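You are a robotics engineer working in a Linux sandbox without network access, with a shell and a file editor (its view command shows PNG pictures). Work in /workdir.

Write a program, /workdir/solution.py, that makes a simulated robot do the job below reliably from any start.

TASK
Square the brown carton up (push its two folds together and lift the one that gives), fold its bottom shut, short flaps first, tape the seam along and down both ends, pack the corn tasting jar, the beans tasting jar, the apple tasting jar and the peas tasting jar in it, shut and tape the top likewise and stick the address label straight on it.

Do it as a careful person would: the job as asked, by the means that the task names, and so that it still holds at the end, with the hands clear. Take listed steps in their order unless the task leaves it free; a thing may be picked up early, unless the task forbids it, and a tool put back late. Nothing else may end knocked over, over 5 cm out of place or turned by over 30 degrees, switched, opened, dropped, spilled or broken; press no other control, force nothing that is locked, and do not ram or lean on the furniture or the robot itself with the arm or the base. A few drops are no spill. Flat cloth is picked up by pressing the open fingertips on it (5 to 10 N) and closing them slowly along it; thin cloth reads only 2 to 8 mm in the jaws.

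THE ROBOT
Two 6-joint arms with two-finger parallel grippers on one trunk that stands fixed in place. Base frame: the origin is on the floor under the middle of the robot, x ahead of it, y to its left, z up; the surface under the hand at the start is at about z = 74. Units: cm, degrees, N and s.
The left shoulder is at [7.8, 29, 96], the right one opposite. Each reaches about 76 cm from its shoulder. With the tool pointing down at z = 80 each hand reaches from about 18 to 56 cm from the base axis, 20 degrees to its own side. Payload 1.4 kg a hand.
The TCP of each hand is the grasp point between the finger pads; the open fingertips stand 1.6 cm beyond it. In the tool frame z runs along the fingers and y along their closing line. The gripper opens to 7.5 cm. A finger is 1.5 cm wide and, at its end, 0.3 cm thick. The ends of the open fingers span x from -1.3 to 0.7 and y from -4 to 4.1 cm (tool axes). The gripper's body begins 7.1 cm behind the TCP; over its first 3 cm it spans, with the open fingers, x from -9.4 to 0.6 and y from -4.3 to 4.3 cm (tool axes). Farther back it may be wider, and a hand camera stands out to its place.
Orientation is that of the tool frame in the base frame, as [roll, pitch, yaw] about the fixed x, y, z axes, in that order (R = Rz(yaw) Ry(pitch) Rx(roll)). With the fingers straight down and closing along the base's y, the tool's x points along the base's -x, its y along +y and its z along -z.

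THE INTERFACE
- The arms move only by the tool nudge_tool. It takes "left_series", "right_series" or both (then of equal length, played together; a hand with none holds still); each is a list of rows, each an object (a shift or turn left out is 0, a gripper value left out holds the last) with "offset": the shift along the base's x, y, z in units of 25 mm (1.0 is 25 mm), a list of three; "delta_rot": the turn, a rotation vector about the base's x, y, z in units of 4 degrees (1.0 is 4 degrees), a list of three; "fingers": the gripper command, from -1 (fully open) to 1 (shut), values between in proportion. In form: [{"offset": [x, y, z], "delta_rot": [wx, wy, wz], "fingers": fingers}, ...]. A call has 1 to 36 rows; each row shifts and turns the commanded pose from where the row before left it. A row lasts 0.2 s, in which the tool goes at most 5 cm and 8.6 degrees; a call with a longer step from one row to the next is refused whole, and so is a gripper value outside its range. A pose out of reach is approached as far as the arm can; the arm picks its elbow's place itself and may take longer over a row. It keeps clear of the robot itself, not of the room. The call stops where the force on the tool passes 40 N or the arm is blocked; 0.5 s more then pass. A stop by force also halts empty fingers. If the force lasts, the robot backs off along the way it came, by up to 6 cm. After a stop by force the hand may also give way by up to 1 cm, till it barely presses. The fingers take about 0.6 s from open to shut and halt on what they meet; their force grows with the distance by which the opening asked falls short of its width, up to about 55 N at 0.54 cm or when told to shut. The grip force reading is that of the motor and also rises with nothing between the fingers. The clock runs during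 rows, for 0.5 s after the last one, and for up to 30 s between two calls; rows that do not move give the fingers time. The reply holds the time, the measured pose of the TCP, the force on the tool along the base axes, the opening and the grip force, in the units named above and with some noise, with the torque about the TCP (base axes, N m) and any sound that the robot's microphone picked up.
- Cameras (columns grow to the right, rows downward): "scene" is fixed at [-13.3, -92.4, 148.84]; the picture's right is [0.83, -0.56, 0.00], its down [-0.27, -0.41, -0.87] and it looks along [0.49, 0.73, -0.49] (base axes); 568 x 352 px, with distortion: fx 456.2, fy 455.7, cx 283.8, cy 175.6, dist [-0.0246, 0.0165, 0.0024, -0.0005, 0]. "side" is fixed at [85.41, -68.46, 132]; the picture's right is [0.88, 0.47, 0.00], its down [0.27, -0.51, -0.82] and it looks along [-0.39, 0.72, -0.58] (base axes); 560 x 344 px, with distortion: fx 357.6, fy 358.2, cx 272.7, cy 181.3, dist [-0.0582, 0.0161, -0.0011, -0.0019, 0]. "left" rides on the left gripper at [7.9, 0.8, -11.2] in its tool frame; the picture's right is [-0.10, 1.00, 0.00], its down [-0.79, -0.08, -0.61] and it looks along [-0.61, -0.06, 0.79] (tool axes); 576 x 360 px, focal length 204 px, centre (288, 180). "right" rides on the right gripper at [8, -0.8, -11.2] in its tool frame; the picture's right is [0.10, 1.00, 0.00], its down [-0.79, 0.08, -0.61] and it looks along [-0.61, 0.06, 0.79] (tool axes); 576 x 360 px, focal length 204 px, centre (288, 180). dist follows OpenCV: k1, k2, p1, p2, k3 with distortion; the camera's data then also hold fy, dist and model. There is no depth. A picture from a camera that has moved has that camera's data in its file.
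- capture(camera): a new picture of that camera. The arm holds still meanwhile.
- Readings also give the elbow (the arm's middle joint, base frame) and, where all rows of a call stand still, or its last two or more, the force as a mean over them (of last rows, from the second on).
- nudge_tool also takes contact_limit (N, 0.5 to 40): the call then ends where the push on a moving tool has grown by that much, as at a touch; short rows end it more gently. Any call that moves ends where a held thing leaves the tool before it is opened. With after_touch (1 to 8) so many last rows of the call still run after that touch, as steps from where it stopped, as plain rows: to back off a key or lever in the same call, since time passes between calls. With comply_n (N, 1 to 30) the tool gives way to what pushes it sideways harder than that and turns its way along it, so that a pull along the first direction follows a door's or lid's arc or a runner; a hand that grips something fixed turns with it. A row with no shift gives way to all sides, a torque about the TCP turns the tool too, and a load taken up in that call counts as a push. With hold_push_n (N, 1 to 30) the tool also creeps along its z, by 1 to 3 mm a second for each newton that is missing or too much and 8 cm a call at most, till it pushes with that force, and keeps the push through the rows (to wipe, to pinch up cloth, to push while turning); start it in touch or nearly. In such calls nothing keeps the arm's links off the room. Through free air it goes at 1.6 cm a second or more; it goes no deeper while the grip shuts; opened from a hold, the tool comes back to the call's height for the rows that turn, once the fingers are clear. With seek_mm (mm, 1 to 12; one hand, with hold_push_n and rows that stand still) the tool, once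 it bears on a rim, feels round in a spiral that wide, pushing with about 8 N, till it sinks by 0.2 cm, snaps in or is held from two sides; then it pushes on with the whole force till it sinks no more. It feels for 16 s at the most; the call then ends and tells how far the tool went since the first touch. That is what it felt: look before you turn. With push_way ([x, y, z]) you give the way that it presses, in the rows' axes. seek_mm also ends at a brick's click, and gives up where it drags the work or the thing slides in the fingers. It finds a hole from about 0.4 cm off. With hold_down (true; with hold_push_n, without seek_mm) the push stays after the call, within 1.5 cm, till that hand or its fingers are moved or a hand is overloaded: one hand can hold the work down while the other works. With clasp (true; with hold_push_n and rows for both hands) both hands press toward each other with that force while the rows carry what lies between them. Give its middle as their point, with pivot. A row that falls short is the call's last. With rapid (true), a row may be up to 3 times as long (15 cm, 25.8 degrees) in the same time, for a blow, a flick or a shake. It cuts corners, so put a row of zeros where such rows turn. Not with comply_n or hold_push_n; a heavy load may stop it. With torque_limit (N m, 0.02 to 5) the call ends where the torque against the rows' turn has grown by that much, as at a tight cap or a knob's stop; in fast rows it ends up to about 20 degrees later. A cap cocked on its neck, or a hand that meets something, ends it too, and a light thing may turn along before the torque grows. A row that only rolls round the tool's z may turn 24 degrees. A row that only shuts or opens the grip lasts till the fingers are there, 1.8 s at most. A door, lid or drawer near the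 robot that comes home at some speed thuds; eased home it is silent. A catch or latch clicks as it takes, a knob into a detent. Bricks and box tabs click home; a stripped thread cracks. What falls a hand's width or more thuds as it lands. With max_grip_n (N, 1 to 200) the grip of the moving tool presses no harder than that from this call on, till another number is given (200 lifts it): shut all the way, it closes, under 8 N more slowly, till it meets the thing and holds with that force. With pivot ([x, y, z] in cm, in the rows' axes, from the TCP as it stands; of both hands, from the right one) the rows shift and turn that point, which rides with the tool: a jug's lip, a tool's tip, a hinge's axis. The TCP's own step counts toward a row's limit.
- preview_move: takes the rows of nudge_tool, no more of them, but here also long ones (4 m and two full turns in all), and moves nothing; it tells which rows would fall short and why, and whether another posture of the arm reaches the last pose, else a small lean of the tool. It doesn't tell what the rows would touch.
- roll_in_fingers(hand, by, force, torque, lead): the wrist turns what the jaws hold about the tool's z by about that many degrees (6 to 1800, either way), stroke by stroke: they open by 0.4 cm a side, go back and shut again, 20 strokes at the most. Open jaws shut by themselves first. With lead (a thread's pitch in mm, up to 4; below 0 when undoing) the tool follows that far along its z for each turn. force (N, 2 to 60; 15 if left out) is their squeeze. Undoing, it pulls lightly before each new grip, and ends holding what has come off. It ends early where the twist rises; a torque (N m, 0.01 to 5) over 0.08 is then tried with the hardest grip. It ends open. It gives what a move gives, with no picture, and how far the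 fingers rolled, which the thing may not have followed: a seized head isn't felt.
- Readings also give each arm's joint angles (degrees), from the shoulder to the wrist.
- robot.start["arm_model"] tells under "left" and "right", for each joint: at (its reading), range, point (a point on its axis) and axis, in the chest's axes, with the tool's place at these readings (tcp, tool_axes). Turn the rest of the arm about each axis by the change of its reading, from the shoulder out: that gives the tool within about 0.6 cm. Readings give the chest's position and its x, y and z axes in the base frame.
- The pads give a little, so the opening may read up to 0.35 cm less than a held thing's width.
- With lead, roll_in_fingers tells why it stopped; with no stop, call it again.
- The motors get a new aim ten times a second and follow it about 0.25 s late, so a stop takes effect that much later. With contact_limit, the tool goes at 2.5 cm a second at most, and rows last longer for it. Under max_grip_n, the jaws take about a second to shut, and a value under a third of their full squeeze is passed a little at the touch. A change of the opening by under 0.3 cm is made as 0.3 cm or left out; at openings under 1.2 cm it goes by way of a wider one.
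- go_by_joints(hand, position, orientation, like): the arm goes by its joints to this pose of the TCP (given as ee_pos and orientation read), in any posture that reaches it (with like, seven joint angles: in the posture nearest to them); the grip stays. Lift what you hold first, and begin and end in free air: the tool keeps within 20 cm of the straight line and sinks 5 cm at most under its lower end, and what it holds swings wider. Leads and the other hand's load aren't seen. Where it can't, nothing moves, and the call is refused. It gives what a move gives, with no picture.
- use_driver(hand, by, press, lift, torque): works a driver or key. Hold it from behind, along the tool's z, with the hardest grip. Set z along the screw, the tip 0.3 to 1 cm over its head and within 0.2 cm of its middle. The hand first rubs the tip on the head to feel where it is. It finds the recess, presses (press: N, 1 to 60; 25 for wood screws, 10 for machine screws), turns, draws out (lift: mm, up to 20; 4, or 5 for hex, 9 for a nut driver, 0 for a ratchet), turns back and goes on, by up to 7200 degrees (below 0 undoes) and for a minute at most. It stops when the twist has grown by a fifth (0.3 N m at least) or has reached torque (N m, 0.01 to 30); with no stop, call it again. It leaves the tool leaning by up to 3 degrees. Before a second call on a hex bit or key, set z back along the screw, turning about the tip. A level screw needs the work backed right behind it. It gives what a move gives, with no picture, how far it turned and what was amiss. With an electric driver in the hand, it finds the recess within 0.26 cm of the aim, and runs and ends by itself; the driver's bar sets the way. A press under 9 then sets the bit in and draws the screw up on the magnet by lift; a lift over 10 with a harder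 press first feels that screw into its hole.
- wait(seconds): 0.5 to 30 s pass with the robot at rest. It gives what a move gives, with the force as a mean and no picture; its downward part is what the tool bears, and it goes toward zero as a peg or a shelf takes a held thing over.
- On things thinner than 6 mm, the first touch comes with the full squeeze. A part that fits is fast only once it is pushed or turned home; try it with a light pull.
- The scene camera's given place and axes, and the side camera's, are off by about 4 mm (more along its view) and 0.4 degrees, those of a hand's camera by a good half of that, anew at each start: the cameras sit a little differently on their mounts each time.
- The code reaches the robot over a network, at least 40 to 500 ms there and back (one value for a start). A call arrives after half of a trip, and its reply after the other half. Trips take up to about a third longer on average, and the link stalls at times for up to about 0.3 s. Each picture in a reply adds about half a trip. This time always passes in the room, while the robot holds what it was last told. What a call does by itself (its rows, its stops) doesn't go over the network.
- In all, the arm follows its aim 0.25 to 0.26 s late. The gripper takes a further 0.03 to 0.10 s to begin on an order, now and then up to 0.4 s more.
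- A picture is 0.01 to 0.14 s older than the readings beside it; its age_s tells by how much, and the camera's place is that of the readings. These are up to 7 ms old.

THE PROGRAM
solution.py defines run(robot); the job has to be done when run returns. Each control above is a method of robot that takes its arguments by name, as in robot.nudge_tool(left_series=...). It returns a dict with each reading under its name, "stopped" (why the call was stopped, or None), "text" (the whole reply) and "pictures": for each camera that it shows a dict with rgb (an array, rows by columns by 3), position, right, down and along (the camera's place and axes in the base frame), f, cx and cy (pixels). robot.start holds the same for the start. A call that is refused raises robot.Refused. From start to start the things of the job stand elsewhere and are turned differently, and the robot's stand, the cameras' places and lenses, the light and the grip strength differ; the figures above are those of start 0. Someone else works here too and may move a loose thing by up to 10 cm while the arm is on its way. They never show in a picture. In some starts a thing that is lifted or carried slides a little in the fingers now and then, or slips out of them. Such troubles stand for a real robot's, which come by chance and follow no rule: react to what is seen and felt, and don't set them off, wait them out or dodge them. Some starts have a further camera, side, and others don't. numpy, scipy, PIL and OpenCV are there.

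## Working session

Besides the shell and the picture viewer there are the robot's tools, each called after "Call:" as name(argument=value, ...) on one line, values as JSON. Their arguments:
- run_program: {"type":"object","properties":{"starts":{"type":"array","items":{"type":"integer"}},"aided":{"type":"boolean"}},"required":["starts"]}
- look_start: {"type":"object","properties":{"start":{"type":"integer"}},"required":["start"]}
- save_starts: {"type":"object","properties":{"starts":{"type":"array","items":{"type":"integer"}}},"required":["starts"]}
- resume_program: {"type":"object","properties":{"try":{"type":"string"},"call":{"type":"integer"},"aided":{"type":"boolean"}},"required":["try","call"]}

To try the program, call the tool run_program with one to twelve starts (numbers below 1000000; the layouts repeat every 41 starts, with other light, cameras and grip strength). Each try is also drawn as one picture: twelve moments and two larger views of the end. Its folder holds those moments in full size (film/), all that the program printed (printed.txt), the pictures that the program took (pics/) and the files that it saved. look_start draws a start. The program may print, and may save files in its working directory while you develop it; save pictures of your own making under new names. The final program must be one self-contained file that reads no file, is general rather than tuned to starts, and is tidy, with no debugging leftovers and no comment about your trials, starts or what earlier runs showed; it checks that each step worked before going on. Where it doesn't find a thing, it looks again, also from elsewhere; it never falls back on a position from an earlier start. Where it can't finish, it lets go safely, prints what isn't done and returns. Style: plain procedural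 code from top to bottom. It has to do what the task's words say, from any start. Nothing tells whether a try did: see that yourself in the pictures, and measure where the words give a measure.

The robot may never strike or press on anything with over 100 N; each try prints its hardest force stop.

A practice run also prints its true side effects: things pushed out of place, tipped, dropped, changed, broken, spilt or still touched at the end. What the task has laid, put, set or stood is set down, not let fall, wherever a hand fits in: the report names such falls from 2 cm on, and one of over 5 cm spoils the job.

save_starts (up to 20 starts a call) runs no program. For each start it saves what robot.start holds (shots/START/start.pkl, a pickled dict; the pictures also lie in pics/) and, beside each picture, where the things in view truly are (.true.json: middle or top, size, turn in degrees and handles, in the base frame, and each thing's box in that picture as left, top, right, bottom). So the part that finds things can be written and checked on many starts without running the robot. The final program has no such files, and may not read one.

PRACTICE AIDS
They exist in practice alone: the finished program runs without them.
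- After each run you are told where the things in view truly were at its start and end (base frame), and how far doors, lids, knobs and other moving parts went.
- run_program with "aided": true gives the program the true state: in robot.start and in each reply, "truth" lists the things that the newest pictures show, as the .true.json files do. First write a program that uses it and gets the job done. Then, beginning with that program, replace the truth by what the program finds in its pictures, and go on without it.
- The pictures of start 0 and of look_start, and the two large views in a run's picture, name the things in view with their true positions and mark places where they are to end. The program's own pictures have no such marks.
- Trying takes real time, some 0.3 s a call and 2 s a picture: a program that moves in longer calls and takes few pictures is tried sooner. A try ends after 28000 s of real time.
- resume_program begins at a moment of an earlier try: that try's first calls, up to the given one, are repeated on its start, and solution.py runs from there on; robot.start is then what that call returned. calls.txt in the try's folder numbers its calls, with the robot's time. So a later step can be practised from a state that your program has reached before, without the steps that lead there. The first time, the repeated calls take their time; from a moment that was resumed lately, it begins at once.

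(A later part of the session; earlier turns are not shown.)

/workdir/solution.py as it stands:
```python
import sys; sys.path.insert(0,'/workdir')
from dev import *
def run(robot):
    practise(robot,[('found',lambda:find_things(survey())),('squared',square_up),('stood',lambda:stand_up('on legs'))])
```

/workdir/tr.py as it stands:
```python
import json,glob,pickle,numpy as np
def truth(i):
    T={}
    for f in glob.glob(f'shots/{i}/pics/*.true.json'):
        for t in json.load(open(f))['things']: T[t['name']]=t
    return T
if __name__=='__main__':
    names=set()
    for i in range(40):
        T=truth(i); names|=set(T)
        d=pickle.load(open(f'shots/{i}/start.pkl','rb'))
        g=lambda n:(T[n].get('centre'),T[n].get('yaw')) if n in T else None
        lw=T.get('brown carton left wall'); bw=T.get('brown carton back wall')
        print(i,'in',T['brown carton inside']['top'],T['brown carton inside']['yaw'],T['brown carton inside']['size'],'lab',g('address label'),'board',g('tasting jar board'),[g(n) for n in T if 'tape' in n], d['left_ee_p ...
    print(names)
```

```bash
cd /workdir && cat runs/069_start0/trace.txt; cat runs/069_start0/printed.txt; cat src/p4_find.py
```

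```text
47 travel r tip[ 54.4 -35.2  80.1] d[0.  0.1 0. ] F[-4  1  0] T[-0.  0. -0.] w4.0
48 travel l tip[53.3 -0.8 79.4] d[0.2 0.1 0.1] F[-1  1 -1] T[ 0. -0. -0.] w0.0
51 settle flat carton 3 [ 54.2 -19.5 -87.4] 0.39
52 travel r tip[ 54.4 -35.2  80.1] d[ 0.  0. -0.] F[-2 -1  0] T[0. 0. 0.] w4.0
53 raise_walls l tip[53.1 -0.8 74.8] d[0.  0.1 0.2] F[ 3 -2  0] T[0.1 0.  0. ] w0.0 r tip[ 54.4 -35.3  75.6] d[ 0.  -0.   0.1] F[1 0 0] T[ 0.  0. -0.] w4.0
54 raise_walls l tip[52.4 -2.4 73.7] d[-0.7  0.2 -0.5] F[ 2 12  1] T[0.2 0.  0.1] w0.0 r tip[ 54.4 -33.3  75.2] d[ 0.1  0.8 -0.2] F[ -2 -14   0] T[-0.2 -0.1 -0.1] w4.1
56 raise_walls l tip[52.6 -0.6 73.8] d[-0.5  1.9 -0.5] F[3 6 5] T[0.1 0.  0. ] w0.0 r tip[ 54.8 -27.8  88.6] d[ 1.  -8.6  0.9] F[  0 -24  13] T[-0.2 -0.   0.1] w4.2
57 raise_walls l tip[52.8  0.7 82.4] d[-0.1 -0.1  0.1] F[ 3 -3  0] T[-0. -0. -0.] w0.0
58 travel l tip[33.6 27.1 96.2] d[-0.4 -0.1  0.2] F[2 0 1] T[-0.  0.  0.] w0.0
59 raise_walls r tip[ 52.5 -14.9  80.7] d[-1.2  0.1 -1.2] F[1 1 0] T[-0. -0. -0.] w4.0
60 raise_walls r tip[ 54.3 -25.7  90.9] d[0.1 0.3 0. ] F[-3  1 -1] T[ 0. -0. -0.] w4.0
61 travel r tip[ 48.2 -20.9  92.9] d[ 0.2 -0.  -0. ] F[3 1 1] T[ 0. -0.  0.] w7.5
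66 travel r tip[ 41.2 -13.3  90.8] d[ 0.4  0.1 -0. ] F[2 0 0] T[-0.  0. -0.] w7.5
70 stand_up r tip[ 47.4 -13.3  88.3] d[0.  0.1 0. ] F[-2 -1  0] T[0. 0. 0.] w7.5
71 stand_up r tip[ 47.4 -13.3  87.7] d[0. 0. 0.] F[-2 -1  1] T[ 0. -0.  0.] w5.1
72 stand_up r tip[ 47.1 -13.1  90.3] d[-0.   0.3  0. ] F[0 0 0] T[0. 0. 0.] w2.2
73 set_jaws r tip[ 47.1 -13.2  90.4] d[0.  0.2 0.1] F[ 0 -1  0] T[ 0.  0. -0.] w0.0
74 stand_up r tip[ 46.1 -13.1  95.1] d[-0.   0.2  0.2] F[-3 -1 -1] T[ 0. -0.  0.] w0.0
75 travel r tip[ 43.3 -16.2  94.6] d[0.1 0.1 0. ] F[2 1 0] T[ 0.  0. -0.] w0.0
76 stand_up r tip[ 43.1 -16.3  91.8] d[-0.1  0.1  0.1] F[1 1 1] T[ 0.  0. -0.] w0.0
77 set_jaws r tip[ 43.1 -16.3  91.7] d[-0.1  0.1  0.1] F[2 0 1] T[-0.  0.  0.] w4.0
78 stand_up r tip[ 37.4 -16.8  97.2] d[ 0.2  0.  -0.2] F[ 0  0 -1] T[ 0. -0.  0.] w4.0
79 travel r tip[ 40.9 -19.7  93.9] d[ 0.1 -0.   0.1] F[0 1 0] T[ 0.  0. -0.] w7.5
83 travel r tip[ 37.4 -16.1 100.4] d[0.2 0.1 0.1] F[-1  0 -1] T[0. 0. 0.] w7.5
see 0.27 n64 t112 est 53.6 -13.0 y-90 s84 5 2 0 5 | true d0.1 6.8 -6.4 r1 -1 -1 s2 0 0 0 0
== squared n65 t117
see 0.27 n69 t121 est 53.4 -13.6 y-90 s79 7 3 0 8 | true d0.3 7.4 -6.3 r1 -1 -1 s2 0 0 0 0
see 0.25 n84 t154 est 41.1 5.5 y1 s87 7 2 -1 -5 | true d12.6 -11.8 -10.7 r69 68 68 s2 ? ? 0 0
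== stood n85 t158
# ---------------------------------------------------------------- finding the things

# Joint angles from which the hands' cameras cover the table with the wrists turned every way.
SURVEY = {
    'left': [(5, 5, 100, 80, 80, 35), (45, 50, 55, 60, 100, 80), (75, -5, 120, 10, 120, 90),
             (60, 5, 130, 60, 125, -50), (40, 15, 130, -25, 95, -70), (5, 0, 120, 10, 55, -90),
             (70, 50, 45, 55, 110, -95), (65, 50, 50, 70, 130, -90), (45, 40, 70, 70, 120, -90),
             (25, 30, 90, 82, 95, -50)],
    'right': [(-25, 0, 125, 50, 55, -50), (-15, 20, 70, 70, 90, -85), (15, 25, 115, 65, 130, -55),
              (35, 35, 75, 80, 130, -80), (60, 0, 95, 80, 115, -105), (60, 30, 110, -20, 125, -95),
              (40, 25, 120, -40, 125, 100), (40, 45, 70, 45, 55, 105), (45, 35, 85, 75, 70, 100),
              (-15, 15, 105, 70, 65, 95)]}
GRAIN = 0.4     # of the grids on which things are searched for


def plan_view(views, middle, reach):
    """A grid on the level round the middle, and the median tone that the views show there, less the table's."""
    axes = [np.arange(-r, r, GRAIN) for r in np.broadcast_to(reach, 2)]
    grid = middle + np.stack(np.meshgrid(*axes, 0, indexing='ij'), -1)[:, :, 0]
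    layers = []
    for view in views:
        pixels, ahead = project(view, grid), depth(view, grid)
        seen = (ahead > 3) & (sample(view['clear'], pixels) > 990) & (unit(view['at'] - grid)[..., 2] > 0.4)
        layers.append(np.where(seen[..., None], sample(view['tone'], pixels) - LINK['wood'][view['camera']], 99))
    layers = np.sort(layers, axis=0)
    count = (layers < 99).sum(0, keepdims=True)
    median = sum(np.take_along_axis(layers, k // 2, 0)[0] for k in (np.maximum(count - 1, 0), count)) / 2
    return grid, np.where(count[0] > 0, median, 0)


def learn_wood(views):
    """Notes the tone that the table has in each camera."""
    LINK['wood'] = {camera: np.zeros(3) for camera in FAULT}
    for camera in LINK['cameras']:
        tone = plan_view([v for v in views if v['camera'] == camera], np.array([50, -10, TABLE]), (18, 50))[1]
        tone = tone[tone.any(-1)]
        redness = np.argsort(tone[:, 1])
        LINK['wood'][camera] = np.median(tone[redness[len(tone) // 2:]], axis=0)


def within(u, v, half_u, half_v):
    return (np.abs(u) < half_u) & (np.abs(v) < half_v)


def carton_shape(shear, flaps):
    """The carton about its middle, its long side along x; the flaps' folds are given for +z, then for -z."""
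    a, b = 9.5 * X, 6.75 * heading(shear)
    corners, edges, faces = [a - b, a + b, b - a, -a - b, a - b], [], []
    for k, (p, q) in enumerate(zip(corners, corners[1:])):
        along, half, count = unit(q - p), HINGE[k % 2], 5 + 2 * (k % 2)
        out = np.cross(along, Z)
        faces.append([p + 0.175 * out - half * Z, q - p, 2 * half * Z])
        edges += [pieces([c + 0.35 * out - half * Z, c + 0.35 * out + half * Z], 3) for c in (p, q)]
        for up, fold in ((Z, flaps[k] * DEG), (-Z, flaps[k + 4] * DEG)):
            reach, skin = FLAP * (np.cos(fold) * up - np.sin(fold) * out), 0.175 * (np.cos(fold) * out + np.sin(fold) * up)
            ends = np.array([p + 0.15 * along, q - 0.15 * along]) + 0.175 * out + half * up
            rim = np.array([ends[0], ends[0] + reach, ends[1] + reach, ends[1]])
            faces.append([ends[0], ends[1] - ends[0], reach])
            edges += [pieces(rim + skin, [3, count, 3]), pieces(rim - skin, [3, count, 3]), pieces(ends + skin, count)]
    return np.concatenate(edges), np.array(faces)


Kind = namedtuple('Kind', 'height sign pattern reach yaws shape boxes')
KINDS = {
    'flat carton': Kind(
        75.0, lambda light, red, yellow: np.interp(red, [-0.9, -0.45, -0.1], [0, 1, -0.5]) * (light > -0.4),
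        lambda u, v: (within(u, v, 16.4, 11.2), within(u, v, 18.4, 13.2)), 23, range(-160, 20, 4),
        placed(carton_shape(2, np.zeros(8)), 74.585 * Z, spin(X, 90)), [((0, 0, 74.6), (16.5, 11.4, 0.6))]),
    'board': Kind(
        74.8, lambda light, red, yellow: np.clip(-red, 0.4, 0.9) * (light > -0.6),
        lambda u, v: (within(u, v, 9, 8.5), within(u, v, 11, 10.5)), 16, range(0, 180, 5),
        block((0, 0, 74.4), (9, 8.5, 0.4)), [((0, 0, 74.4), (9, 8.5, 0.4))]),
    'jar': Kind(
        81.0, lambda light, red, yellow: 0.5 * np.clip(light, -0.2, 1) - yellow,
        lambda u, v: (np.hypot(u, v) < 1.8, np.abs(np.hypot(u, v) - 2.5) < 0.4), 4, [0],
        joined([ring(81 * Z, 1.75), ring(81 * Z, 2.15), ring(80.8 * Z, 2.5)]), [((0, 0, 77.5), (2.5, 2.5, 3.5))]),
    'label': Kind(
        81.5, lambda light, red, yellow: light,
        lambda u, v: (within(u, v, 5, 3), within(u - 3, v, 5.5, 5.8)), 11, range(-60, 61, 5),
        joined([block((0, 0, 81.5), (5, 3, 0.01)), block((3.55, 0, 77.6), (5.5, 6, 3.6))]),
        [((3.3, 0, 77.7), (5.9, 6, 3.75))]),
    'gun': Kind(
        78.8, lambda light, red, yellow: np.clip(red - yellow, 0.3, 1.3),
        lambda u, v: ((np.hypot(u - 3.9, v - 1) < 3.5) | within(u + 9, v + 1.9, 5.5, 1),
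                      (np.hypot(u - 3.9, v - 1) < 6.5) | within(u + 9, v + 1.9, 8, 4)), 19, range(-60, 61, 4),
        joined([ring((3.7, 0.9, 79.2), 3.82), ring((3.7, 0.9, 79.2), 5.53), block((-8.8, -1.85, 76.3), (6.45, 1, 2))]),
        [((3.9, 1, 76.9), (5.3, 5.3, 2.9)), ((11, -3, 76.9), (4.4, 3.3, 2.9)), ((-8, -1.9, 76), (7.4, 1.3, 2.2))]),
    'corner': Kind(
        TABLE, lambda light, red, yellow: np.clip(red, -0.6, 0),
        lambda u, v: (within(u - 20, v + 2, 20, 2) | within(u - 2, v + 30, 2, 30),
                      within(u - 18, v, 22, 4) | within(u, v + 28, 4, 32)), 61, range(-14, 15, 2),
        (pieces([(40, 0, TABLE), (0, 0, TABLE), (0, -100, TABLE)], [8, 25]), np.zeros((0, 3, 3))), []),
}


def shape_at(kind, place):
    return placed(KINDS[kind].shape, level(place, 0), spin(Z, place[2]))


def search(views, kind, middle, reach, taken=()):
    """Roughly where (x, y, yaw) near the middle the sign of this kind of thing stands out most in its pattern."""
    height, sign, pattern, size, yaws = KINDS[kind][:5]
    grid, tone = plan_view(views, level(middle, height), np.add(reach, size))
    values, rim = sign(*np.moveaxis(tone, -1, 0)).astype(np.float32), int(size / GRAIN)
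    cells = grid[:2 * rim + 1, :2 * rim + 1] - grid[rim, rim]
    places = grid[rim:-rim, rim:-rim, :2].reshape(-1, 2)
    barred = sum(norm(places - place[:2]) < 4 for place in taken)
    found = []
    for yaw in yaws:
        inside, around = pattern(cells @ heading(yaw), cells @ heading(yaw + 90))
        around = around & ~inside
        weights = (inside / inside.sum() - around / around.sum()).astype(np.float32)
        match = cv2.matchTemplate(values, weights, cv2.TM_CCORR).ravel() - 9 * barred
        found.append((match.max(), *places[match.argmax()], yaw))
    return np.array(max(found)[1:])


def settle(views, kind, place):
    """Exactly where it lies, and how well its edges agree."""
    spread = [0.6, 0.6, 0 if kind == 'jar' else 3]
    turns = (0, 180) if kind == 'flat carton' else (0,)
    return max((fit(views, lambda x: shape_at(kind, x), place + turn * Z, spread, (1, 0.3)) for turn in turns),
               key=lambda result: result[1])


def locate(views, kind, middle, reach, taken=(), tries=3):
    """The best fitting of the likeliest few places, and its score."""
    taken, found = list(taken), []
    for _ in range(tries):
        taken.append(search(views, kind, middle, reach, taken))
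        found.append(settle(views, kind, taken[-1]))
        if found[-1][1] > 0.36:
            break
    return max(found, key=lambda result: result[1])


def calibrate(views, matches, things):
    """Refines the faults by the edges of things (kind, place) whose sizes and heights are known."""
    def middles(x):
        return np.concatenate([shape_at(kind, place)[0].mean(1) for (kind, _), place in zip(things, x.reshape(-1, 3))])

    def misfit(x):
        points = middles(x)
        off = [(dot(project(v, points[seen]), normal) - found) / v['focus'][0] / DEG for v, seen, normal, found in marks]
        return np.concatenate([mismatch(views, matches)] + off)

    x = np.concatenate([place for _, place in things])
    for span, tolerances in ((8, (0.8, 0.5, 0.3, 0.3)), (4, (0.3, 0.2, 0.15, 0.15)), (3, (0.15, 0.12, 0.12, 0.12))):
        shape = joined([shape_at(kind, place) for (kind, _), place in zip(things, x.reshape(-1, 3))])
        marks, offsets = [], np.arange(-span, span + 1)
        for view in views:
            seen, normal, strength = profiles(view, shape, span)
            peak = offsets[np.argmax(strength * np.exp(-(offsets / span) ** 2), axis=1)]
            strength = strength * (np.abs(offsets - peak[:, None]) < 2) + 1e-9
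            found = dot(project(view, shape[0][seen].mean(1)), normal) + strength @ offsets / strength.sum(1)
            sharp = strength.max(1) > 0.2
            marks.append((view, seen[sharp], normal[sharp], found[sharp]))
        x = adjust(views, misfit, tolerances, x, [1, 1, 3] * len(things))
    return x.reshape(-1, 3)


def placard_box(views, matches):
    """The leaning placard at the back of the table, from the spots on it that two pictures show."""
    at, (a, b) = sight_lines(views, matches)
    across = np.cross(b, np.cross(a, b))
    spots = at[0] + a * (dot(at[1] - at[0], across) / (dot(a, across) + 1e-9))[:, None] - TABLE * Z
    sure = (np.abs(mismatch(views, matches)) < 0.15) & (norm(across) > 0.15)
    spots = spots[sure & (np.abs(spots - [80, -20, 17]) < [32, 45, 11]).all(1)]
    need(len(spots) > 10, 'the back of the table is not seen')
    found = []
    for yaw in range(-45, 46):
        local = spots @ spin(Z, yaw) @ spin(Y, 31)
        close = np.exp(-((local[:, :1] - local[:, 0]) / 0.6) ** 2)
        found.append((close.sum(1).max(), yaw, local[close[close.sum(1).argmax()] > 0.2]))
    _, yaw, local = max(found)
    axes, (low, high) = spin(Z, yaw) @ spin(Y, 31), np.percentile(local[:, 1], [2, 98])
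    plane = np.median(local[:, 0])
    middle = [plane + 3, (low + high) / 2, plane * np.tan(31 * DEG) + 15]
    return box(axes @ middle + TABLE * Z, [3, max(22.5, 41 - (high - low) / 2), 16], axes)


def survey():
    SOLID['table'] = [box([60, 0, TABLE - 10], [60, 120, 10])]
    SOLID['wall'] = [box([50, 48, 100], [80, 10, 60])]
    SOLID['unknown'] = [box([60, 0, 78], [60, 120, 5]), box([80, 0, 90], [22, 120, 18])]
    views = []
    park('right')
    for hand in HANDS:
        for q in SURVEY[hand]:
            travel(hand, way_at(hand, np.array(q, float), WIDE))
            views.append(look(hand))
        park(hand)
    del SOLID['unknown']
    return views + fixed_views()


def kind_of(name):
    return 'jar' if name in JARS else name


def note(name, place):
    axes = spin(Z, place[2])
    PLACE[name] = np.array(place, float)
    SOLID[name] = [box(level(place, 0) + axes @ middle, half, axes) for middle, half in KINDS[kind_of(name)].boxes]


def name_jars(views, places):
    """The places in the order of JARS: peas are greenest, beans reddest, and corn is yellower than apple."""
    tones = [plan_view(views, level(place, TABLE + 2.5), 1.4)[1].mean((0, 1)) for place in places]
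    peas, *rest, beans = sorted(range(4), key=lambda k: tones[k][1])
    apple, corn = sorted(rest, key=lambda k: tones[k][2])
    return [places[k] for k in (corn, beans, apple, peas)]


def find_things(views):
    matches = match_features(views)
    adjust(views, lambda _: mismatch(views, matches), (3, 3, 2, 1.5, 1, 0.7, 0.5, 0.35, 0.25, 0.2) + (0.15,) * 5)
    learn_wood(views)
    things = []
    for kind, middle, reach in (('corner', (23, 54), 20), ('flat carton', (43, -18), 24), ('label', (54, 12), 22),
                                ('gun', (45, -48), 19), ('board', (37, 16), (16, 22))):
        place, score = locate(views, kind, middle, reach)
        need(score > 0.25 or kind in ('corner', 'board'), 'the %s is not found' % kind)
        things.append((kind, place))
    board, jars = things[-1][1], []
    for _ in JARS:
        place, score = locate(views, 'jar', board, 15, jars, tries=6)
        need(score > 0.2, 'a jar is not found')
        jars.append(place)
    corner, *places = calibrate(views, matches, things + [('jar', place) for place in name_jars(views, jars)])
    for name, place in zip(('flat carton', 'label', 'gun', 'board') + JARS, places):
        note(name, place)
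    PLACE['corner'], axes = corner, spin(Z, corner[2])
    SOLID['wall'] = [box(level(corner, 100) + 9 * axes[:, 1], [100, 10, 60], axes)]
    SOLID['placard'] = [placard_box(views, matches)]


def on_table(points):
    """How far the points lie behind the table's front edge."""
    return (points - level(PLACE['corner'], 0)) @ heading(PLACE['corner'][2])


def glance(hand, target, far=28, turn=0):
    """A picture of the target from the hand's camera, from a place so far off and turned round it."""
    ahead, now = bearing(target - SHOULDER[hand]) + turn, AIM[hand]

    def plan(side, slope, roll):
        R = tool(ahead + side, 72 - slope, roll)
        return [way(target - R @ ([7.9, 0, -11.2] + far * spin(Y, -22) @ Z), R, now.gap if hand in HELD else WIDE)]

    def cost(side, slope, roll):
        return (abs(side) + abs(slope - 55) + abs(roll) / 2) / 100

    best, _ = choose(hand, plan, product((-40, -20, 0, 20, 40), (30, 42, 55, 68), (-40, 0, 40)), solids(), cost,
                     enough=3, other=[AIM[OTHER[hand]]])
    travel(hand, plan(*best)[0])
    return look(hand)


def look_again(name, hand):
    """Finds a thing anew, first from where the hand is, and returns how far it has moved."""
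    kind, before = kind_of(name), PLACE[name]
    taken = [PLACE[jar] for jar in JARS if jar != name and jar in PLACE and kind == 'jar']
    views = [look(hand)] + (fixed_views() if kind == 'flat carton' else [])
    for turn in (0, 35, -35, None):
        place, score = settle(views, kind, before)
        if score < 0.36:
            place, score = locate(views, kind, before, 13, taken)
        if score > (0.34 if turn == 0 else 0.28):
            note(name, place)
            return norm((place - before) * [1, 1, 0.2])
        need(turn is not None, 'the %s is lost from sight' % kind)
        views = [glance(hand, level(before, KINDS[kind].height), 32, turn)] + (fixed_views() if turn == 0 else views)


def approach(hand, plan, moved):
    """Goes to the first waypoint of the plan till a look from there shows its thing unmoved; returns the plan."""
    for _ in range(4):
        travel(hand, plan()[0])
        if moved() < 1.5:
            ways = plan()
            travel(hand, ways[0])
            return ways
    need(False, 'a thing does not stay where it is')


# How the carton may stand: its tilt, the height of its middle and the fold of the flaps at its other end.
STANCES = {'lying': (spin(X, 90), 81.1, 0), 'on legs': (np.eye(3), 85.35, 0),
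           'on end': (spin(Y, -90), 83.85, 90), 'upright': (np.eye(3), 78.7, 90)}


def carton_frame(state=None):
    """The carton's middle and axes; x runs along its long side, z out of the end that is being worked on."""
    state = CARTON['state'] if state is None else state
    tilt, height, _ = STANCES[CARTON['stance']]
    sunk = 6.75 * (1 - np.sin(state[3] * DEG)) * (CARTON['stance'] == 'lying')
    return level(state, height - sunk), spin(Z, state[2]) @ tilt


def carton_model(state):
    return placed(carton_shape(state[3], np.r_[state[4:], [STANCES[CARTON['stance']][2]] * 4]), *carton_frame(state))


def carton_boxes(state):
    return [box(corner + (a + b) / 2, [norm(a) / 2, norm(b) / 2, 0.2], unit(np.array([a, b, np.cross(a, b)])).T)
            for corner, a, b in carton_model(np.asarray(state, float))[1]]


def note_carton(state, stance=None):
    CARTON.update(state=np.array(state, float), stance=stance or CARTON['stance'])
    SOLID['carton'] = carton_boxes(CARTON['state'])


def see_carton(hand, loose=1.0, folds=6, views=None):
    """Measures the carton, which may be loose cm and its folds so many degrees off; returns how far it has moved."""
    before = CARTON['state']
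    spread = np.r_[loose, loose, 4 * loose, 2 + 2 * loose, np.broadcast_to(folds, 4)]
    views = views or [glance(hand, carton_frame()[0])] + fixed_views()
    for turn in (40, -40, None):
        state, score = fit(views, carton_model, before, spread)
        if score < 0.3:
            starts = [before + np.r_[r * heading(a), np.zeros(5)] for r in (4, 9) for a in range(0, 360, 360 // (r + 2))]
            rough = [fit(views, carton_model, start, np.r_[2, 2, 10, 3, spread[4:] / 2], (1, 0.3)) for start in starts]
            other = fit(views, carton_model, max(rough, key=lambda result: result[1])[0], spread)
            state, score = other if other[1] > score else (state, score)
        if score > 0.24:
            note_carton(state)
            return norm(state[:2] - before[:2]) + abs(state[2] - before[2]) / 6
        need(turn is not None, 'the carton is not as it should be')
        views = views + [glance(hand, carton_frame()[0], 32, turn)]


def connect(robot):
    LINK.update(robot=robot, now=robot.start, cameras=list(robot.start['pictures']))
    for hand in HANDS:
        take_as_aim(hand)
```

```bash
cd /workdir && cat src/p2_see.py src/p3_fit.py; cat mock.py; cat tmp/t.py
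```

```text
# ---------------------------------------------------------------- pictures

CUBE = np.array(list(product((-1, 1), repeat=3)))


def aim_views(views):
    """Sets where each picture was truly taken from."""
    for camera, fault in FAULT.items():
        own = [v for v in views if v['camera'] == camera]
        p, R, mount = np.zeros((len(own), 3)), [np.eye(3)] * len(own), fault
        if own and camera in HANDS:
            q, give = np.array([v['joints'] for v in own]).swapaxes(0, 1)
            p, R = frames(camera, q + misreading(camera, q, fault) - give)[:2]
            p, mount = p + fault[12:15], fault[6:12]
        turn = Rotation.from_rotvec(mount[:3], degrees=True).as_matrix()
        for v, origin, axes in zip(own, p, R):
            v['at'], v['axes'] = origin + axes @ (v['mount'][0] + mount[3:]), axes @ turn @ v['mount'][1]


def project(view, points):
    d = (points - view['at']) @ view['axes']
    x, y = np.moveaxis(d[..., :2] / np.maximum(d[..., 2:], 0.3), -1, 0)
    if view['dist'].any():
        k1, k2, p1, p2, k3 = view['dist']
        r = np.minimum(x * x + y * y, 1.5)
        s = 1 + r * (k1 + r * (k2 + r * k3))
        x, y = x * s + 2 * p1 * x * y + p2 * (r + 2 * x * x), y * s + p1 * (r + 2 * y * y) + 2 * p2 * x * y
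    return np.stack([x, y], -1) * view['focus'] + view['centre']


def depth(view, points):
    return (points - view['at']) @ view['axes'][:, 2]


def sample(image, pixels):
    flat = pixels.astype(np.float32).reshape(len(pixels), -1, 2)
    return cv2.remap(image, flat, None, cv2.INTER_LINEAR).reshape(pixels.shape[:-1] + image.shape[2:])


def arm_hulls(hand):
    """Sets of points whose hulls cover the arm and what it holds."""
    p, R, _, joints = frames(hand, true_joints(hand))
    half = reading(hand, 'grip_width') / 2
    finger = np.array([(0.8, -0.2, 1.8), (0.8, 0.5, 1.8), (-1.5, -0.2, 1.8), (-1.5, 0.6, 1.8), (0.8, -0.2, -7.1),
                       (0.8, 3.1, -7.1), (-9.4, -0.2, -6.5), (-9.4, 3.1, -7.1)]) + half * Y
    parts = [finger, finger * [1, -1, 1], CUBE * [5.1, max(half + 3, 4.5), 0.6] - [4.3, 0, 7.6],
             CUBE * [5.1, 4.5, 2] - [4.3, 0, 10], CUBE * [3.6, 3.6, 4.5] - [4.4, 0, 16],
             CUBE * [5, 2.4, 2] + [5.5, 0, -11.5]]
    if hand in HELD:
        balls = HELD[hand]['balls']
        parts.append((balls[:, None, :3] + 0.8 * CUBE * balls[:, None, 3:4]).reshape(-1, 3))
    links = [np.concatenate([a + 3.4 * CUBE, b + 3.4 * CUBE]) for a, b in zip(joints[1:4], joints[2:5])]
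    return [hull + FAULT[hand][12:15] for hull in [p + part @ R.T for part in parts] + links]


def look(camera):
    """Takes a picture. Its tone holds the logarithms of brightness, of red over green and of green over blue."""
    picture = LINK['robot'].capture(camera=camera)['pictures'][camera]
    at = np.array(picture['position'], float)
    axes = Rotation.from_matrix(np.c_[picture['right'], picture['down'], picture['along']]).as_matrix()
    red, green, blue = cv2.split(np.log(cv2.GaussianBlur(picture['rgb'].astype(np.float32), (0, 0), 0.6) + 12))
    view = {'camera': camera, 'rgb': picture['rgb'], 'mount': (at, axes),
            'focus': np.array([picture['f'], picture.get('fy', picture['f'])]),
            'centre': np.array([picture['cx'], picture['cy']]) - 0.5,
            'dist': np.array(picture.get('dist', np.zeros(5)), float),
            'tone': cv2.merge([green, 3 * (red - green), 1.5 * (green - blue)]),
            'clear': np.full(red.shape, 999, np.float32)}
    if camera in HANDS:
        p, R = read_pose(camera)
        q = joints_for(camera, p, R)[0]
        view['mount'] = (at - p) @ R, R.T @ axes
        view['joints'] = q, q + misreading(camera, q, FAULT[camera]) - true_joints(camera)
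    aim_views([view])
    for hull in arm_hulls('left') + arm_hulls('right'):
        ahead = depth(view, hull)
        if ahead.min() > 0.3:
            outline = cv2.convexHull(np.clip(project(view, hull), -9000, 9000).astype(np.int32))
            covered = cv2.fillConvexPoly(np.zeros(red.shape, np.uint8), outline, 1) > 0
            view['clear'][covered] = np.minimum(view['clear'][covered], ahead.mean())
    return view


def fixed_views():
    return [look(camera) for camera in ('scene', 'side') if camera in LINK['cameras']]
# ---------------------------------------------------------------- shapes and their edges in the pictures

def pieces(corners, counts):
    """A line through the corners, cut into so many pieces a side."""
    corners = np.asarray(corners, float)
    sides = zip(corners, corners[1:], np.broadcast_to(counts, len(corners) - 1))
    points = np.concatenate([np.linspace(a, b, n, endpoint=False) for a, b, n in sides] + [corners[-1:]])
    return np.stack([points[:-1], points[1:]], 1)


def joined(shapes):
    """A shape is a pair: pieces of its edges, and the rectangles (corner, side, side) that may hide them."""
    return tuple(np.concatenate(part) for part in zip(*shapes))


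def placed(shape, origin, axes):
    return shape[0] @ axes.T + origin, shape[1] @ axes.T + np.outer(X, origin)


def ring(middle, radius, count=12):
    return pieces([middle + radius * heading(a) for a in np.linspace(0, 360, count + 1)], 1), np.zeros((0, 3, 3))


def block(middle, half):
    middle, sides = np.asarray(middle, float), np.diag(half)
    square = np.array([(1, 1, 0), (-1, 1, 0), (-1, -1, 0), (1, -1, 0), (1, 1, 0)])
    counts = [max(2, int(0.8 * half[k % 2])) for k in range(4)]
    edges = [pieces(middle + (square + s * Z) * half, counts) for s in ((1, -1) if half[2] > 0.1 else (1,))]
    if half[2] > 1.5:
        edges += [pieces(middle + np.array([c - Z, c + Z]) * half, 3) for c in square[:4]]
    faces = [[middle + s * sides[k] - sides[k - 1] - sides[k - 2], 2 * sides[k - 1], 2 * sides[k - 2]]
             for k in range(3) for s in (1, -1)]
    return np.concatenate(edges), np.array(faces)


def unblocked(eye, points, faces):
    corner, a, b = faces.swapaxes(0, 1)
    normal, ray = unit(np.cross(a, b)), points - eye
    t = dot(corner - eye, normal) / (ray @ normal.T + 1e-9)
    hit = eye + t[..., None] * ray[:, None] - corner
    inside = np.maximum(np.abs(dot(hit, a) / dot(a, a) - 0.5), np.abs(dot(hit, b) / dot(b, b) - 0.5)) < 0.5
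    return ~((t > 0) & (t < 1) & inside & (np.abs(dot(points[:, None] - corner, normal)) > 0.1)).any(1)


def profiles(view, shape, span):
    """For the edge pieces in sight: their numbers, their normals, and the picture's edge strength along these."""
    edges, faces = shape
    middles = edges.mean(1)
    pixels, ahead = project(view, middles), depth(view, middles)
    run = np.diff(project(view, edges), axis=1)[:, 0]
    inside = (pixels > 0).all(1) & (pixels < view['clear'].shape[::-1]).all(1)
    seen = np.flatnonzero(inside & (ahead > 3) & (norm(run) > 2) & unblocked(view['at'], middles, faces))
    along, length = unit(run[seen]), np.minimum(norm(run[seen]), 14)[:, None]
    normal = along[:, ::-1] * [-1, 1]
    if not len(seen):
        return seen, normal, np.zeros((0, 2 * span + 1))
    line = pixels[seen, None] + np.arange(-span - 4, span + 5)[:, None] * normal[:, None]
    strip = line[:, :, None] + np.linspace(-0.45, 0.45, 7)[:, None] * (length * along)[:, None, None]
    tone = sample(view['tone'], strip).mean(2)
    free = ~maximum_filter1d(sample(view['clear'], line) < ahead[seen, None], 9, axis=1)[:, 4:-4]
    step = norm(tone[:, 2:] - tone[:, :-2])
    step = np.maximum(step[:, 3:-3] - 0.8 * np.minimum(step[:, :-6], step[:, 6:]) - 0.012, 0) * free
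    peak = maximum_filter1d(step, 5, axis=1)
    strength = step ** 2 / (peak + 1e-6) / (peak + 0.06) * np.sqrt(length / 14)
    keep = free.mean(1) > 0.3
    return seen[keep], normal[keep], strength[keep]


def best_shift(strength, slopes, start, scale):
    """The change of the parameters, in their spreads, that lays the most pieces on edges, and the share that do."""
    rows = np.arange(len(strength), dtype=np.float32)
    blurred = {w: gaussian_filter1d(maximum_filter1d(strength, w), 0.35 * w + 0.2).astype(np.float32)
               for w in (1, 3, 5, 9)}

    def worth(width, shifts):
        columns = (shifts @ slopes.T + strength.shape[1] // 2).astype(np.float32)
        hits = cv2.remap(blurred[width], columns, np.tile(rows, (len(shifts), 1)), cv2.INTER_LINEAR)
        return hits.sum(1) - 0.5 * dot(start + shifts, start + shifts)

    found = []
    for widest in (9, 5, 3):
        mean, spread = np.zeros(len(start)), np.eye(len(start)) * scale ** 2
        for turn in range(16):
            shifts = RNG.multivariate_normal(mean, spread, 1500 if turn < 3 else 400)
            pixels = np.sqrt(dot(slopes @ spread, slopes).mean())
            width = 1 if pixels < 1.5 or turn > 12 else min(widest, 3 if pixels < 4 else 5 if pixels < 9 else 9)
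            best = shifts[np.argsort(-worth(width, shifts))[:40]]
            mean, spread = best.mean(0), 0.75 * np.cov(best.T) + 0.2 * spread
        found.append(mean)
    shift = found[np.argmax(worth(1, np.array(found)))]
    return shift, worth(3, shift[None])[0] / (len(strength) + 4)


def fit(views, model, guess, spread, scales=(1, 0.4, 0.12)):
    """The parameters near the guess that lay the model's edges on those in the pictures, and how well (0 to 1)."""
    x, steps = np.array(guess, float), np.diag(spread)[np.nonzero(spread)]
    gone = np.zeros(len(steps))
    for scale in scales:
        shape = model(x)
        middles = shape[0].mean(1)
        varied = np.array([model(x + 0.05 * step)[0].mean(1) for step in steps])
        strength, slopes = [], []
        for view in views:
            seen, normal, profile = profiles(view, shape, int(10 + 50 * scale))
            strength.append(profile)
            slopes.append(dot(project(view, varied[:, seen]) - project(view, middles[seen]), normal).T / 0.05)
        if sum(map(len, strength)) < 8:
            return x, 0
        shift, score = best_shift(np.concatenate(strength), np.concatenate(slopes), gone, scale)
        x, gone = x + shift @ steps, gone + shift
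    return x, score


# ---------------------------------------------------------------- calibration

ARM_SPREAD = [0.5, 0.5, 0.5, 2.5, 2, 2] + [0.25] * 3 + [0.2] * 3 + [0.6, 0.4, 0.4] + [0.4, 0.6]
FAULT_SPREAD = np.array(2 * ARM_SPREAD + [0.4] * 12)


def match_features(views):
    """Spots seen in two pictures: the pictures' numbers and the rays to the spot in each camera's axes."""
    sift = cv2.SIFT_create(900, contrastThreshold=0.015)
    rays, marks, pairs, paired = [], [], [], []
    for view in views:
        mask = cv2.erode((view['clear'] > 900).astype(np.uint8), np.ones((9, 9)))
        spots, mark = sift.detectAndCompute(cv2.cvtColor(view['rgb'], cv2.COLOR_RGB2GRAY), mask)
        need(len(spots) > 2, 'the %s camera shows nothing' % view['camera'])
        flat = (np.array([[s.pt] for s in spots]) - 0.25 - view['centre']) / view['focus']
        rays.append(unit(np.c_[cv2.undistortPoints(flat, np.eye(3), view['dist'])[:, 0], np.ones(len(spots))]))
        marks.append(np.sqrt(mark / mark.sum(1, keepdims=True)))
    for a, b in combinations(range(len(views)), 2):
        unlike = 1 - marks[a] @ marks[b].T
        partner, two = unlike.argmin(1), np.partition(unlike, 1, axis=1)
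        sure = (two[:, 0] < 0.55 * two[:, 1]) & (unlike.argmin(0)[partner] == np.arange(len(partner)))
        pairs += [(a, b)] * sure.sum()
        paired.append(np.stack([rays[a][sure], rays[b][partner[sure]]], 1))
    return np.array(pairs), np.concatenate(paired)


def sight_lines(views, matches):
    pairs, rays = matches
    at, axes = np.array([v['at'] for v in views]), np.array([v['axes'] for v in views])
    return at[pairs.T], np.einsum('knij,nkj->kni', axes[pairs.T], rays)


def mismatch(views, matches):
    """By how many degrees the two sight lines to each spot miss each other."""
    at, (a, b) = sight_lines(views, matches)
    base = at[1] - at[0]
    slack = np.hypot(norm(np.cross(a, np.cross(b, base))), norm(np.cross(b, np.cross(base, a))))
    return dot(base, np.cross(a, b)) / (slack + 1e-9) / DEG


def adjust(views, misfit, tolerances, x=(), spread=()):
    """Sets the faults of arms and cameras, and the parameters x, so that the misfit (degrees) is least."""
    def errors(values):
        FAULT.update(zip(FAULT, np.split(values[:46], [17, 34, 40])))
        aim_views(views)
        return misfit(values[46:])

    values = np.concatenate([*FAULT.values(), x])
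    prior, spread = np.r_[np.zeros(46), x], np.r_[FAULT_SPREAD, spread]
    for turn, tolerance in enumerate(tolerances):
        error = errors(values)
        if turn % 4 == 0:
            slopes = np.array([errors(values + 0.01 * step) - error for step in np.eye(len(values))]) / 0.01
        weighted = slopes / (2 * tolerance * (1 + (error / tolerance / 1.5) ** 2)) ** 2
        values = values - np.linalg.solve(weighted @ slopes.T + np.diag(spread ** -2.0),
                                          weighted @ error + (values - prior) / spread ** 2)
    errors(values)
    return values[46:]
from dev import *
class Mock:
    def __init__(s,start=0):
        d=pickle.load(open('/workdir/shots/%d/start.pkl'%start,'rb')); s.start=d; s.t=0; s.n=0; s.w={h:7.5 for h in HANDS}
        s.P={h:(np.array(d[h+'_ee_pos']),Rotation.from_euler('xyz',d[h+'_orientation'],degrees=True)) for h in HANDS}
    def reply(s):
        r={'stopped':None,'text':'','clock':s.t}
        for h in HANDS: r.update({h+'_ee_pos':s.P[h][0],h+'_orientation':s.P[h][1].as_euler('xyz',degrees=True),h+'_grip_width':s.w[h],h+'_force':[0,0,0],h+'_wrist_torque':[0,0,0],h+'_grip_force':0})
        return r
    def nudge_tool(s,**kw):
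        s.n+=1
        for h in HANDS:
            for row in kw.get(h+'_series',[]):
                assert norm(np.array(row['offset']))<=2 and norm(np.array(row['delta_rot']))<=2.15 and len(kw[h+'_series'])<=36
                s.P[h]=(s.P[h][0]+2.5*np.array(row['offset']),Rotation.from_rotvec(4*np.array(row['delta_rot']),degrees=True)*s.P[h][1]); s.w[h]=(1-row['fingers'])*3.75
        s.t+=0.7+0.2*max(len(kw.get(h+'_series',[])) for h in HANDS); return s.reply()
    def wait(s,seconds): s.t+=seconds; return s.reply()
    def capture(s,camera): return {'pictures':s.start['pictures']}
from tr import truth
def scene(s):
    "the things of a layout, from the saved truth"
    for d in (AIM,HELD,PLACE,SOLID,CARTON): d.clear()
    connect(Mock(s)); P=true_places({k.replace('brown carton ',''):t for k,t in truth(s).items()}); R=pickle.load(open('/workdir/tmp/rooms.pkl','rb'))[s]
    P.setdefault('gun',R['gun'])
    for j in JARS: P.setdefault(j,P['board'])
    for n,p in P.items(): note(n,p)
    c=PLACE['corner']=R['corner']; A=spin(Z,c[2]); SOLID['table']=[box([60,0,64],[60,120,10])]; SOLID['wall']=[box(level(c,100)+9*A[:,1],[100,10,60],A)]
    B=A@spin(Y,31); SOLID['placard']=[box(level(c,74)+A@[45,-67,0]+B@[3,0,15],[3,23,16],B)]
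    for h in HANDS: 
        w=way_at(h,PARK[h],7.5); LINK['robot'].P[h]=(w.p,Rotation.from_matrix(w.R)); LINK['now']=LINK['robot'].reply(); take_as_aim(h)
def blind():
    job.look=lambda c:None; job.look_again=lambda *a:True; job.locate=lambda v,k,p,*a,**kw:(p,1)
    def see(hand,loose=1,folds=6,views=None):
        if not views: glance(hand,carton_frame()[0])
        return 0
    job.see_carton=see; c0=job.choose
    def ch(*a,**k):
        r=c0(*a,**k); CH[sys._getframe(1).f_code.co_name+':%d'%sys._getframe(1).f_lineno+a[0][0]]=r; return r
    job.choose=ch
CH={}
import sys; sys.path.insert(0,'/workdir')
from mock import *
blind()
for s in map(int,sys.argv[1:]) if sys.argv[1:] else range(40):
    scene(s); CH.clear(); p=PLACE['flat carton']; t=time.time(); e=''
    try: square_up(); stand_up('on legs')
    except RuntimeError as x: e=str(x)+str([f.name+':%d'%f.lineno for f in traceback.extract_tb(x.__traceback__)[1:-1]])
    print(s,(PLACE['flat carton']-p).round().astype(int),'%ds'%(time.time()-t),*['%s%s%.1f'%(k[:3],str(v[0]).replace(' ',''),v[1]) for k,v in CH.items() if v[1]<1.2],e,end='\n' if e else '| ')
```

```bash
cd /workdir && ls -d runs/01[0-6]*; cat runs/015*/solution.py | head -80; cat runs/015*/printed.txt | cut -c1-200 | head -50
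```

```text
runs/010_start13
runs/011_start13
runs/012_start13
runs/013_start13
runs/014_start13
runs/015_start13
runs/016_start13
import sys; sys.path.insert(0,'/workdir')
from lib import *
def run(robot):
    init(robot)
    z={}
    cap('scene'); T=S['truth']
    i=T['inside']; a=i['yaw']*D; yaw=i['yaw']
    ex=np.array([np.cos(a),np.sin(a),0]); ey=np.array([-ex[1],ex[0],0])
    C=np.array([*i['top'][:2],74])+4*ey
    P={'left':C-9.5*ex,'right':C+23*ex}; sg={'left':1,'right':-1}
    R={'left':tool(yaw,25,90),'right':tool(yaw+180,25,-90)}
    tip={h:1.6*R[h][:,2] for h in R}
    both(*[[(P[h]-sg[h]*2*ex+6*Z-tip[h],R[h]),(P[h]-sg[h]*2*ex+1.2*Z-tip[h],R[h])] for h in P],f={'left':1,'right':1})
    for h in P:
        touch(h,[0,0,-3],4); z[h]=pose(h)[0][2]
    base={h:np.array([*(P[h]-sg[h]*0.35*ex-tip[h])[:2],z[h]+dz]) for h,dz in (('left',0.1),('right',0.7))}
    both(*[[(base[h]-sg[h]*ex,R[h]),(base[h],R[h])] for h in P],step=0.5)
    def at(t):
        F=np.interp(t,[2,10,30,60],[22,20,10,6])
        d=(19+13.5*np.cos(t*D))*ex+13.5*np.sin(t*D)*Z; d/=np.linalg.norm(d)
        RL=tool(yaw,np.interp(t,[60,130],[25,55]),90)
        pl=base['left']+tip['left']-1.6*RL[:,2]
        pr=base['right']+13.5*((np.cos(t*D)-1)*ex+(np.sin(t*D)-np.sin(2*D))*Z)
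        return pressing('left',pl+ex*0.036*F,RL,(d@ex)*ex*F),pressing('right',pr-d*0.036*F,R['right'],-d*F)
    def arc(ts):
        W=[at(t) for t in ts]
        return both([w[0] for w in W],[w[1] for w in W],step=0.8,turn=2)
    arc([2])
    for a0,a1 in [(2,10),(10,30),(30,60),(60,90),(90,110),(110,130)]:
        r=arc(np.arange(a0+2,a1+1,2.)); print(brief('left'),brief('right'),end=' '); cstate('a%d'%a1,'scene')
    rel('right',ex*6+Z*5,step=1); rel('right',ex*14+2*Z,step=1); cstate('released','scene')
    S['r']=robot.wait(seconds=10); cstate('later','scene')
    S['r']=robot.wait(seconds=30); cstate('later','scene')
l p[35.4  3.5 76. ] F[-1. 14.  3.] r p[ 34.  -29.4  77.6] F[  2. -12.  -1.] a10 bbf=0 btf=0 bw=177 fbf=0 ftf=0 lbf=0 ltf=0 lw=2 | C ([35.0, -6.0, 74.6], -93.0, 2) in ([31.0, -5.5, 81.5], -93.0)
l p[35.5  3.9 75.9] F[ 2.  6. -0.] r p[ 34.3 -28.6  81.8] F[-0. -8.  1.] a30 bbf=0 btf=0 bw=177 fbf=0 ftf=0 lbf=0 ltf=0 lw=2 | C ([35.0, -5.7, 75.8], -92.0, 10) in ([31.1, -4.4, 82.6], -92.0)
l p[35.4  4.2 75.8] F[-1.  4. -1.] r p[ 34.5 -23.5  86.9] F[-0. -3.  0.] a60 bbf=0 btf=0 bw=124 fbf=0 ftf=0 lbf=0 ltf=0 lw=55 rtf=0 | C ([35.0, -5.8, 74.2], -93.0, 0) in ([31.0, -5.6, 81.2], -93.0)
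l p[35.5  4.4 75.7] F[-1.  5.  4.] r p[ 34.7 -16.1  89.3] F[-0. -2.  5.] a90 bbf=0 btf=0 bw=89 ftf=0 lbf=0 ltf=0 lw=90 rtf=0 rw=90 | C ([34.9, -5.9, 74.3], -93.0, 1) in ([31.0, -5.8, 81.2], -93.0)
l p[35.5  4.5 75.5] F[1. 3. 2.] r p[ 34.7 -11.3  88.5] F[ 0. -1.  5.] a110 bbf=0 btf=0 bw=67 ftf=0 lbf=0 ltf=2 lw=112 rtf=0 rw=112 | C ([34.9, -6.1, 74.4], -93.0, 1) in ([31.0, -6.1, 81.3], -93.0)
l p[35.4  4.6 75.4] F[ 2.  3. -2.] r p[34.7 -8.2 86.3] F[ -1. -11.  19.] a130 bbf=0 btf=0 bw=45 lbf=0 ltf=3 lw=135 rbf=0 rtf=0 rw=135 | C ([34.4, -7.3, 74.9], -94.0, 4) in ([30.4, -7.5, 81.8], -94.0)
released bw=99 fbf=0 ftf=0 lbf=0 ltf=1 lw=80 rbf=0 rtf=0 rw=80 | C ([34.7, -6.6, 74.2], -93.0, 0) in ([30.7, -6.4, 81.1], -93.0)
later bw=99 fbf=0 ftf=0 lbf=0 ltf=1 lw=80 rbf=0 rtf=0 rw=80 | C ([34.7, -6.6, 74.2], -93.0, 0) in ([30.7, -6.4, 81.1], -93.0)
later bw=99 fbf=0 ftf=0 lbf=0 ltf=1 lw=80 rbf=0 rtf=0 rw=80 | C ([34.7, -6.6, 74.2], -93.0, 0) in ([30.7, -6.4, 81.1], -93.0)
```

```bash
cd /workdir && for r in 004 005 006 007 008 009 010 011 012 013 014; do for d in runs/${r}_*; do if grep -q "lw=" $d/printed.txt; then echo "== $d"; grep "lw=" $d/printed.txt | sed -E 's/ [a-z]+f=-?[0-9]+//g; s/ in \(.*//' | cut -c1-170 | head -9; fi; done; done
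```

```text
== runs/005_start13
start bw=178 lw=2 | C ([32.4, 1.0, 74.2], -92.0, 0)
dragged bw=178 lw=2 | C ([35.0, -6.2, 74.2], -92.0, 0)
pinch bw=178 lw=2 | C ([35.1, -5.8, 74.2], -93.0, 0)
a10 bw=178 lw=2 | C ([35.1, -5.8, 74.2], -93.0, 0)
a30 bw=178 lw=2 | C ([35.1, -5.8, 74.2], -93.0, 0)
a60 bw=178 lw=2 | C ([35.1, -5.8, 74.2], -93.0, 0)
a90 bw=178 lw=2 | C ([35.1, -5.8, 74.2], -93.0, 0)
a110 bw=178 lw=2 | C ([35.1, -5.8, 74.2], -93.0, 0)
released bw=178 lw=2 | C ([35.1, -5.8, 74.2], -93.0, 0)
== runs/006_start13
pressed bw=178 lw=2 | C ([35.1, -5.3, 74.2], -93.0, 0)
a4 bw=178 lw=2 | C ([35.1, -5.3, 74.2], -93.0, 0)
a10 bw=178 lw=2 | C ([35.1, -5.3, 74.2], -93.0, 0)
a30 bw=178 lw=2 | C ([35.1, -5.3, 74.2], -93.0, 0)
a60 bw=178 lw=2 | C ([35.1, -5.3, 74.2], -93.0, 0)
a90 bw=178 lw=2 | C ([35.1, -5.3, 74.2], -93.0, 0)
a110 bw=178 lw=2 | C ([35.1, -5.3, 74.2], -93.0, 0)
released bw=178 lw=2 | C ([35.1, -5.3, 74.2], -93.0, 0)
later bw=178 lw=2 | C ([35.1, -5.3, 74.2], -93.0, 0)
== runs/008_start13
start bw=178 lw=2 | C ([35.0, -6.2, 74.2], -92.0, 0)
pinch bw=178 lw=2 rw=2 | C ([35.1, -4.1, 74.2], -93.0, 0)
pressed bw=178 lw=2 rw=2 | C ([35.1, -4.0, 74.2], -93.0, 0)
pressed bw=178 lw=2 rw=2 | C ([35.1, -4.0, 74.3], -93.0, 0)
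a4 bw=178 lw=2 rw=2 | C ([35.1, -4.0, 74.4], -92.0, 1)
a10 bw=178 lw=2 rw=2 | C ([35.2, -4.0, 74.8], -92.0, 3)
a30 bw=178 lw=2 rw=2 | C ([35.1, -3.9, 76.0], -92.0, 10)
a60 bw=178 lw=2 rw=2 | C ([35.1, -3.6, 77.2], -93.0, 18)
a90 bw=178 lw=2 rw=2 | C ([34.7, -4.0, 74.2], -95.0, 0)
== runs/009_start13
pinch bw=178 lw=2 | C ([34.9, -4.8, 74.2], -92.0, 0)
l p[35.2  4.4 76. ] F[-1.  2.  0.] r p[ 34.4 -28.5  75.4] F[ 0. -2. -0.]  bw=178 lw=2 | C ([34.9, -4.8, 74.2], -92.0, 0)
l p[35.1  4.4 76. ] F[0. 3. 2.] r p[ 34.4 -28.4  75.4] F[ 0. -5.  3.]  bw=178 lw=2 | C ([34.8, -4.8, 74.2], -92.0, 0)
l p[35.   4.3 76. ] F[-1.  4. -0.] r p[ 34.4 -28.4  75.4] F[ 1. -4.  3.]  bw=178 lw=2 | C ([34.8, -4.8, 74.2], -91.0, 0)
l p[35.   4.3 76. ] F[-0.  5.  0.] r p[ 34.4 -28.3  75.4] F[ 2. -5.  5.]  bw=178 lw=2 | C ([34.8, -4.8, 74.2], -91.0, 0)
l p[35.   4.3 76. ] F[-0.  4.  1.] r p[ 34.4 -28.3  75.4] F[ 1. -7.  7.]  bw=178 lw=2 | C ([34.7, -4.8, 74.2], -91.0, 0)
l p[34.9  4.3 76.1] F[-2.  6. -0.] r p[ 34.4 -28.2  75.4] F[ 0. -9.  7.]  bw=178 lw=2 | C ([34.7, -4.8, 74.2], -91.0, 0)
l p[34.8  4.3 76.1] F[-1.  6. -0.] r p[ 34.4 -28.2  75.4] F[  1. -10.  10.]  bw=178 lw=2 | C ([34.6, -4.8, 74.2], -91.0, 0)
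l p[34.8  4.2 76.1] F[-1.  6. -1.] r p[ 34.4 -28.2  75.4] F[  1. -11.  12.]  bw=178 lw=2 | C ([34.6, -4.8, 74.2], -91.0, 0)
== runs/012_start13
 bw=178 lw=2 | C ([35.0, -6.2, 74.2], -92.0, 0)
 bw=178 lw=2 | C ([35.0, -6.9, 74.2], -93.0, 0)
 bw=178 lw=2 | C ([35.2, -7.6, 74.2], -94.0, 0)
 bw=178 lw=2 | C ([35.4, -8.3, 74.2], -94.0, 0)
 bw=178 lw=2 | C ([35.5, -8.2, 74.2], -95.0, 0)
 bw=178 lw=2 | C ([35.5, -13.8, 74.2], -98.0, 0)
== runs/014_start13
l p[35.2  5.2 75.6] F[ 2. -4. 10.] r p[ 33.6 -26.2  79.1] F[ 0. -1. -1.] a10 bw=178 lw=2 | C ([35.0, -5.2, 74.2], -93.0, 0)
l p[35.2  5.  75.6] F[ 0. -0.  4.] r p[ 34.2 -26.6  82.7] F[-2.  0. -1.] a30 bw=178 lw=2 | C ([35.0, -5.2, 74.2], -93.0, 0)
l p[35.2  4.8 75.7] F[0. 1. 4.] r p[ 34.5 -22.6  87.3] F[ 1. -1. -1.] a60 bw=178 lw=2 | C ([35.0, -5.2, 74.2], -93.0, 0)
l p[35.2  5.2 75.6] F[1. 4. 6.] r p[ 34.7 -16.   89.2] F[-1.  1. -0.] a90 bw=178 lw=2 | C ([35.0, -5.2, 74.2], -93.0, 0)
l p[35.2  5.1 75.5] F[2. 6. 7.] r p[ 34.8 -11.6  88.2] F[-0. -0.  0.] a110 bw=178 lw=2 | C ([35.0, -5.4, 74.2], -93.0, 0)
l p[35.4  5.1 75.3] F[0. 2. 2.] r p[35.  -7.5 85.8] F[ 0. -0.  2.] a130 bw=178 lw=2 | C ([35.0, -5.7, 74.2], -92.0, 0)
released bw=178 lw=2 | C ([35.0, -5.7, 74.2], -92.0, 0)
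later bw=178 lw=2 | C ([35.0, -5.7, 74.2], -92.0, 0)
later bw=178 lw=2 | C ([35.0, -5.7, 74.2], -92.0, 0)
```

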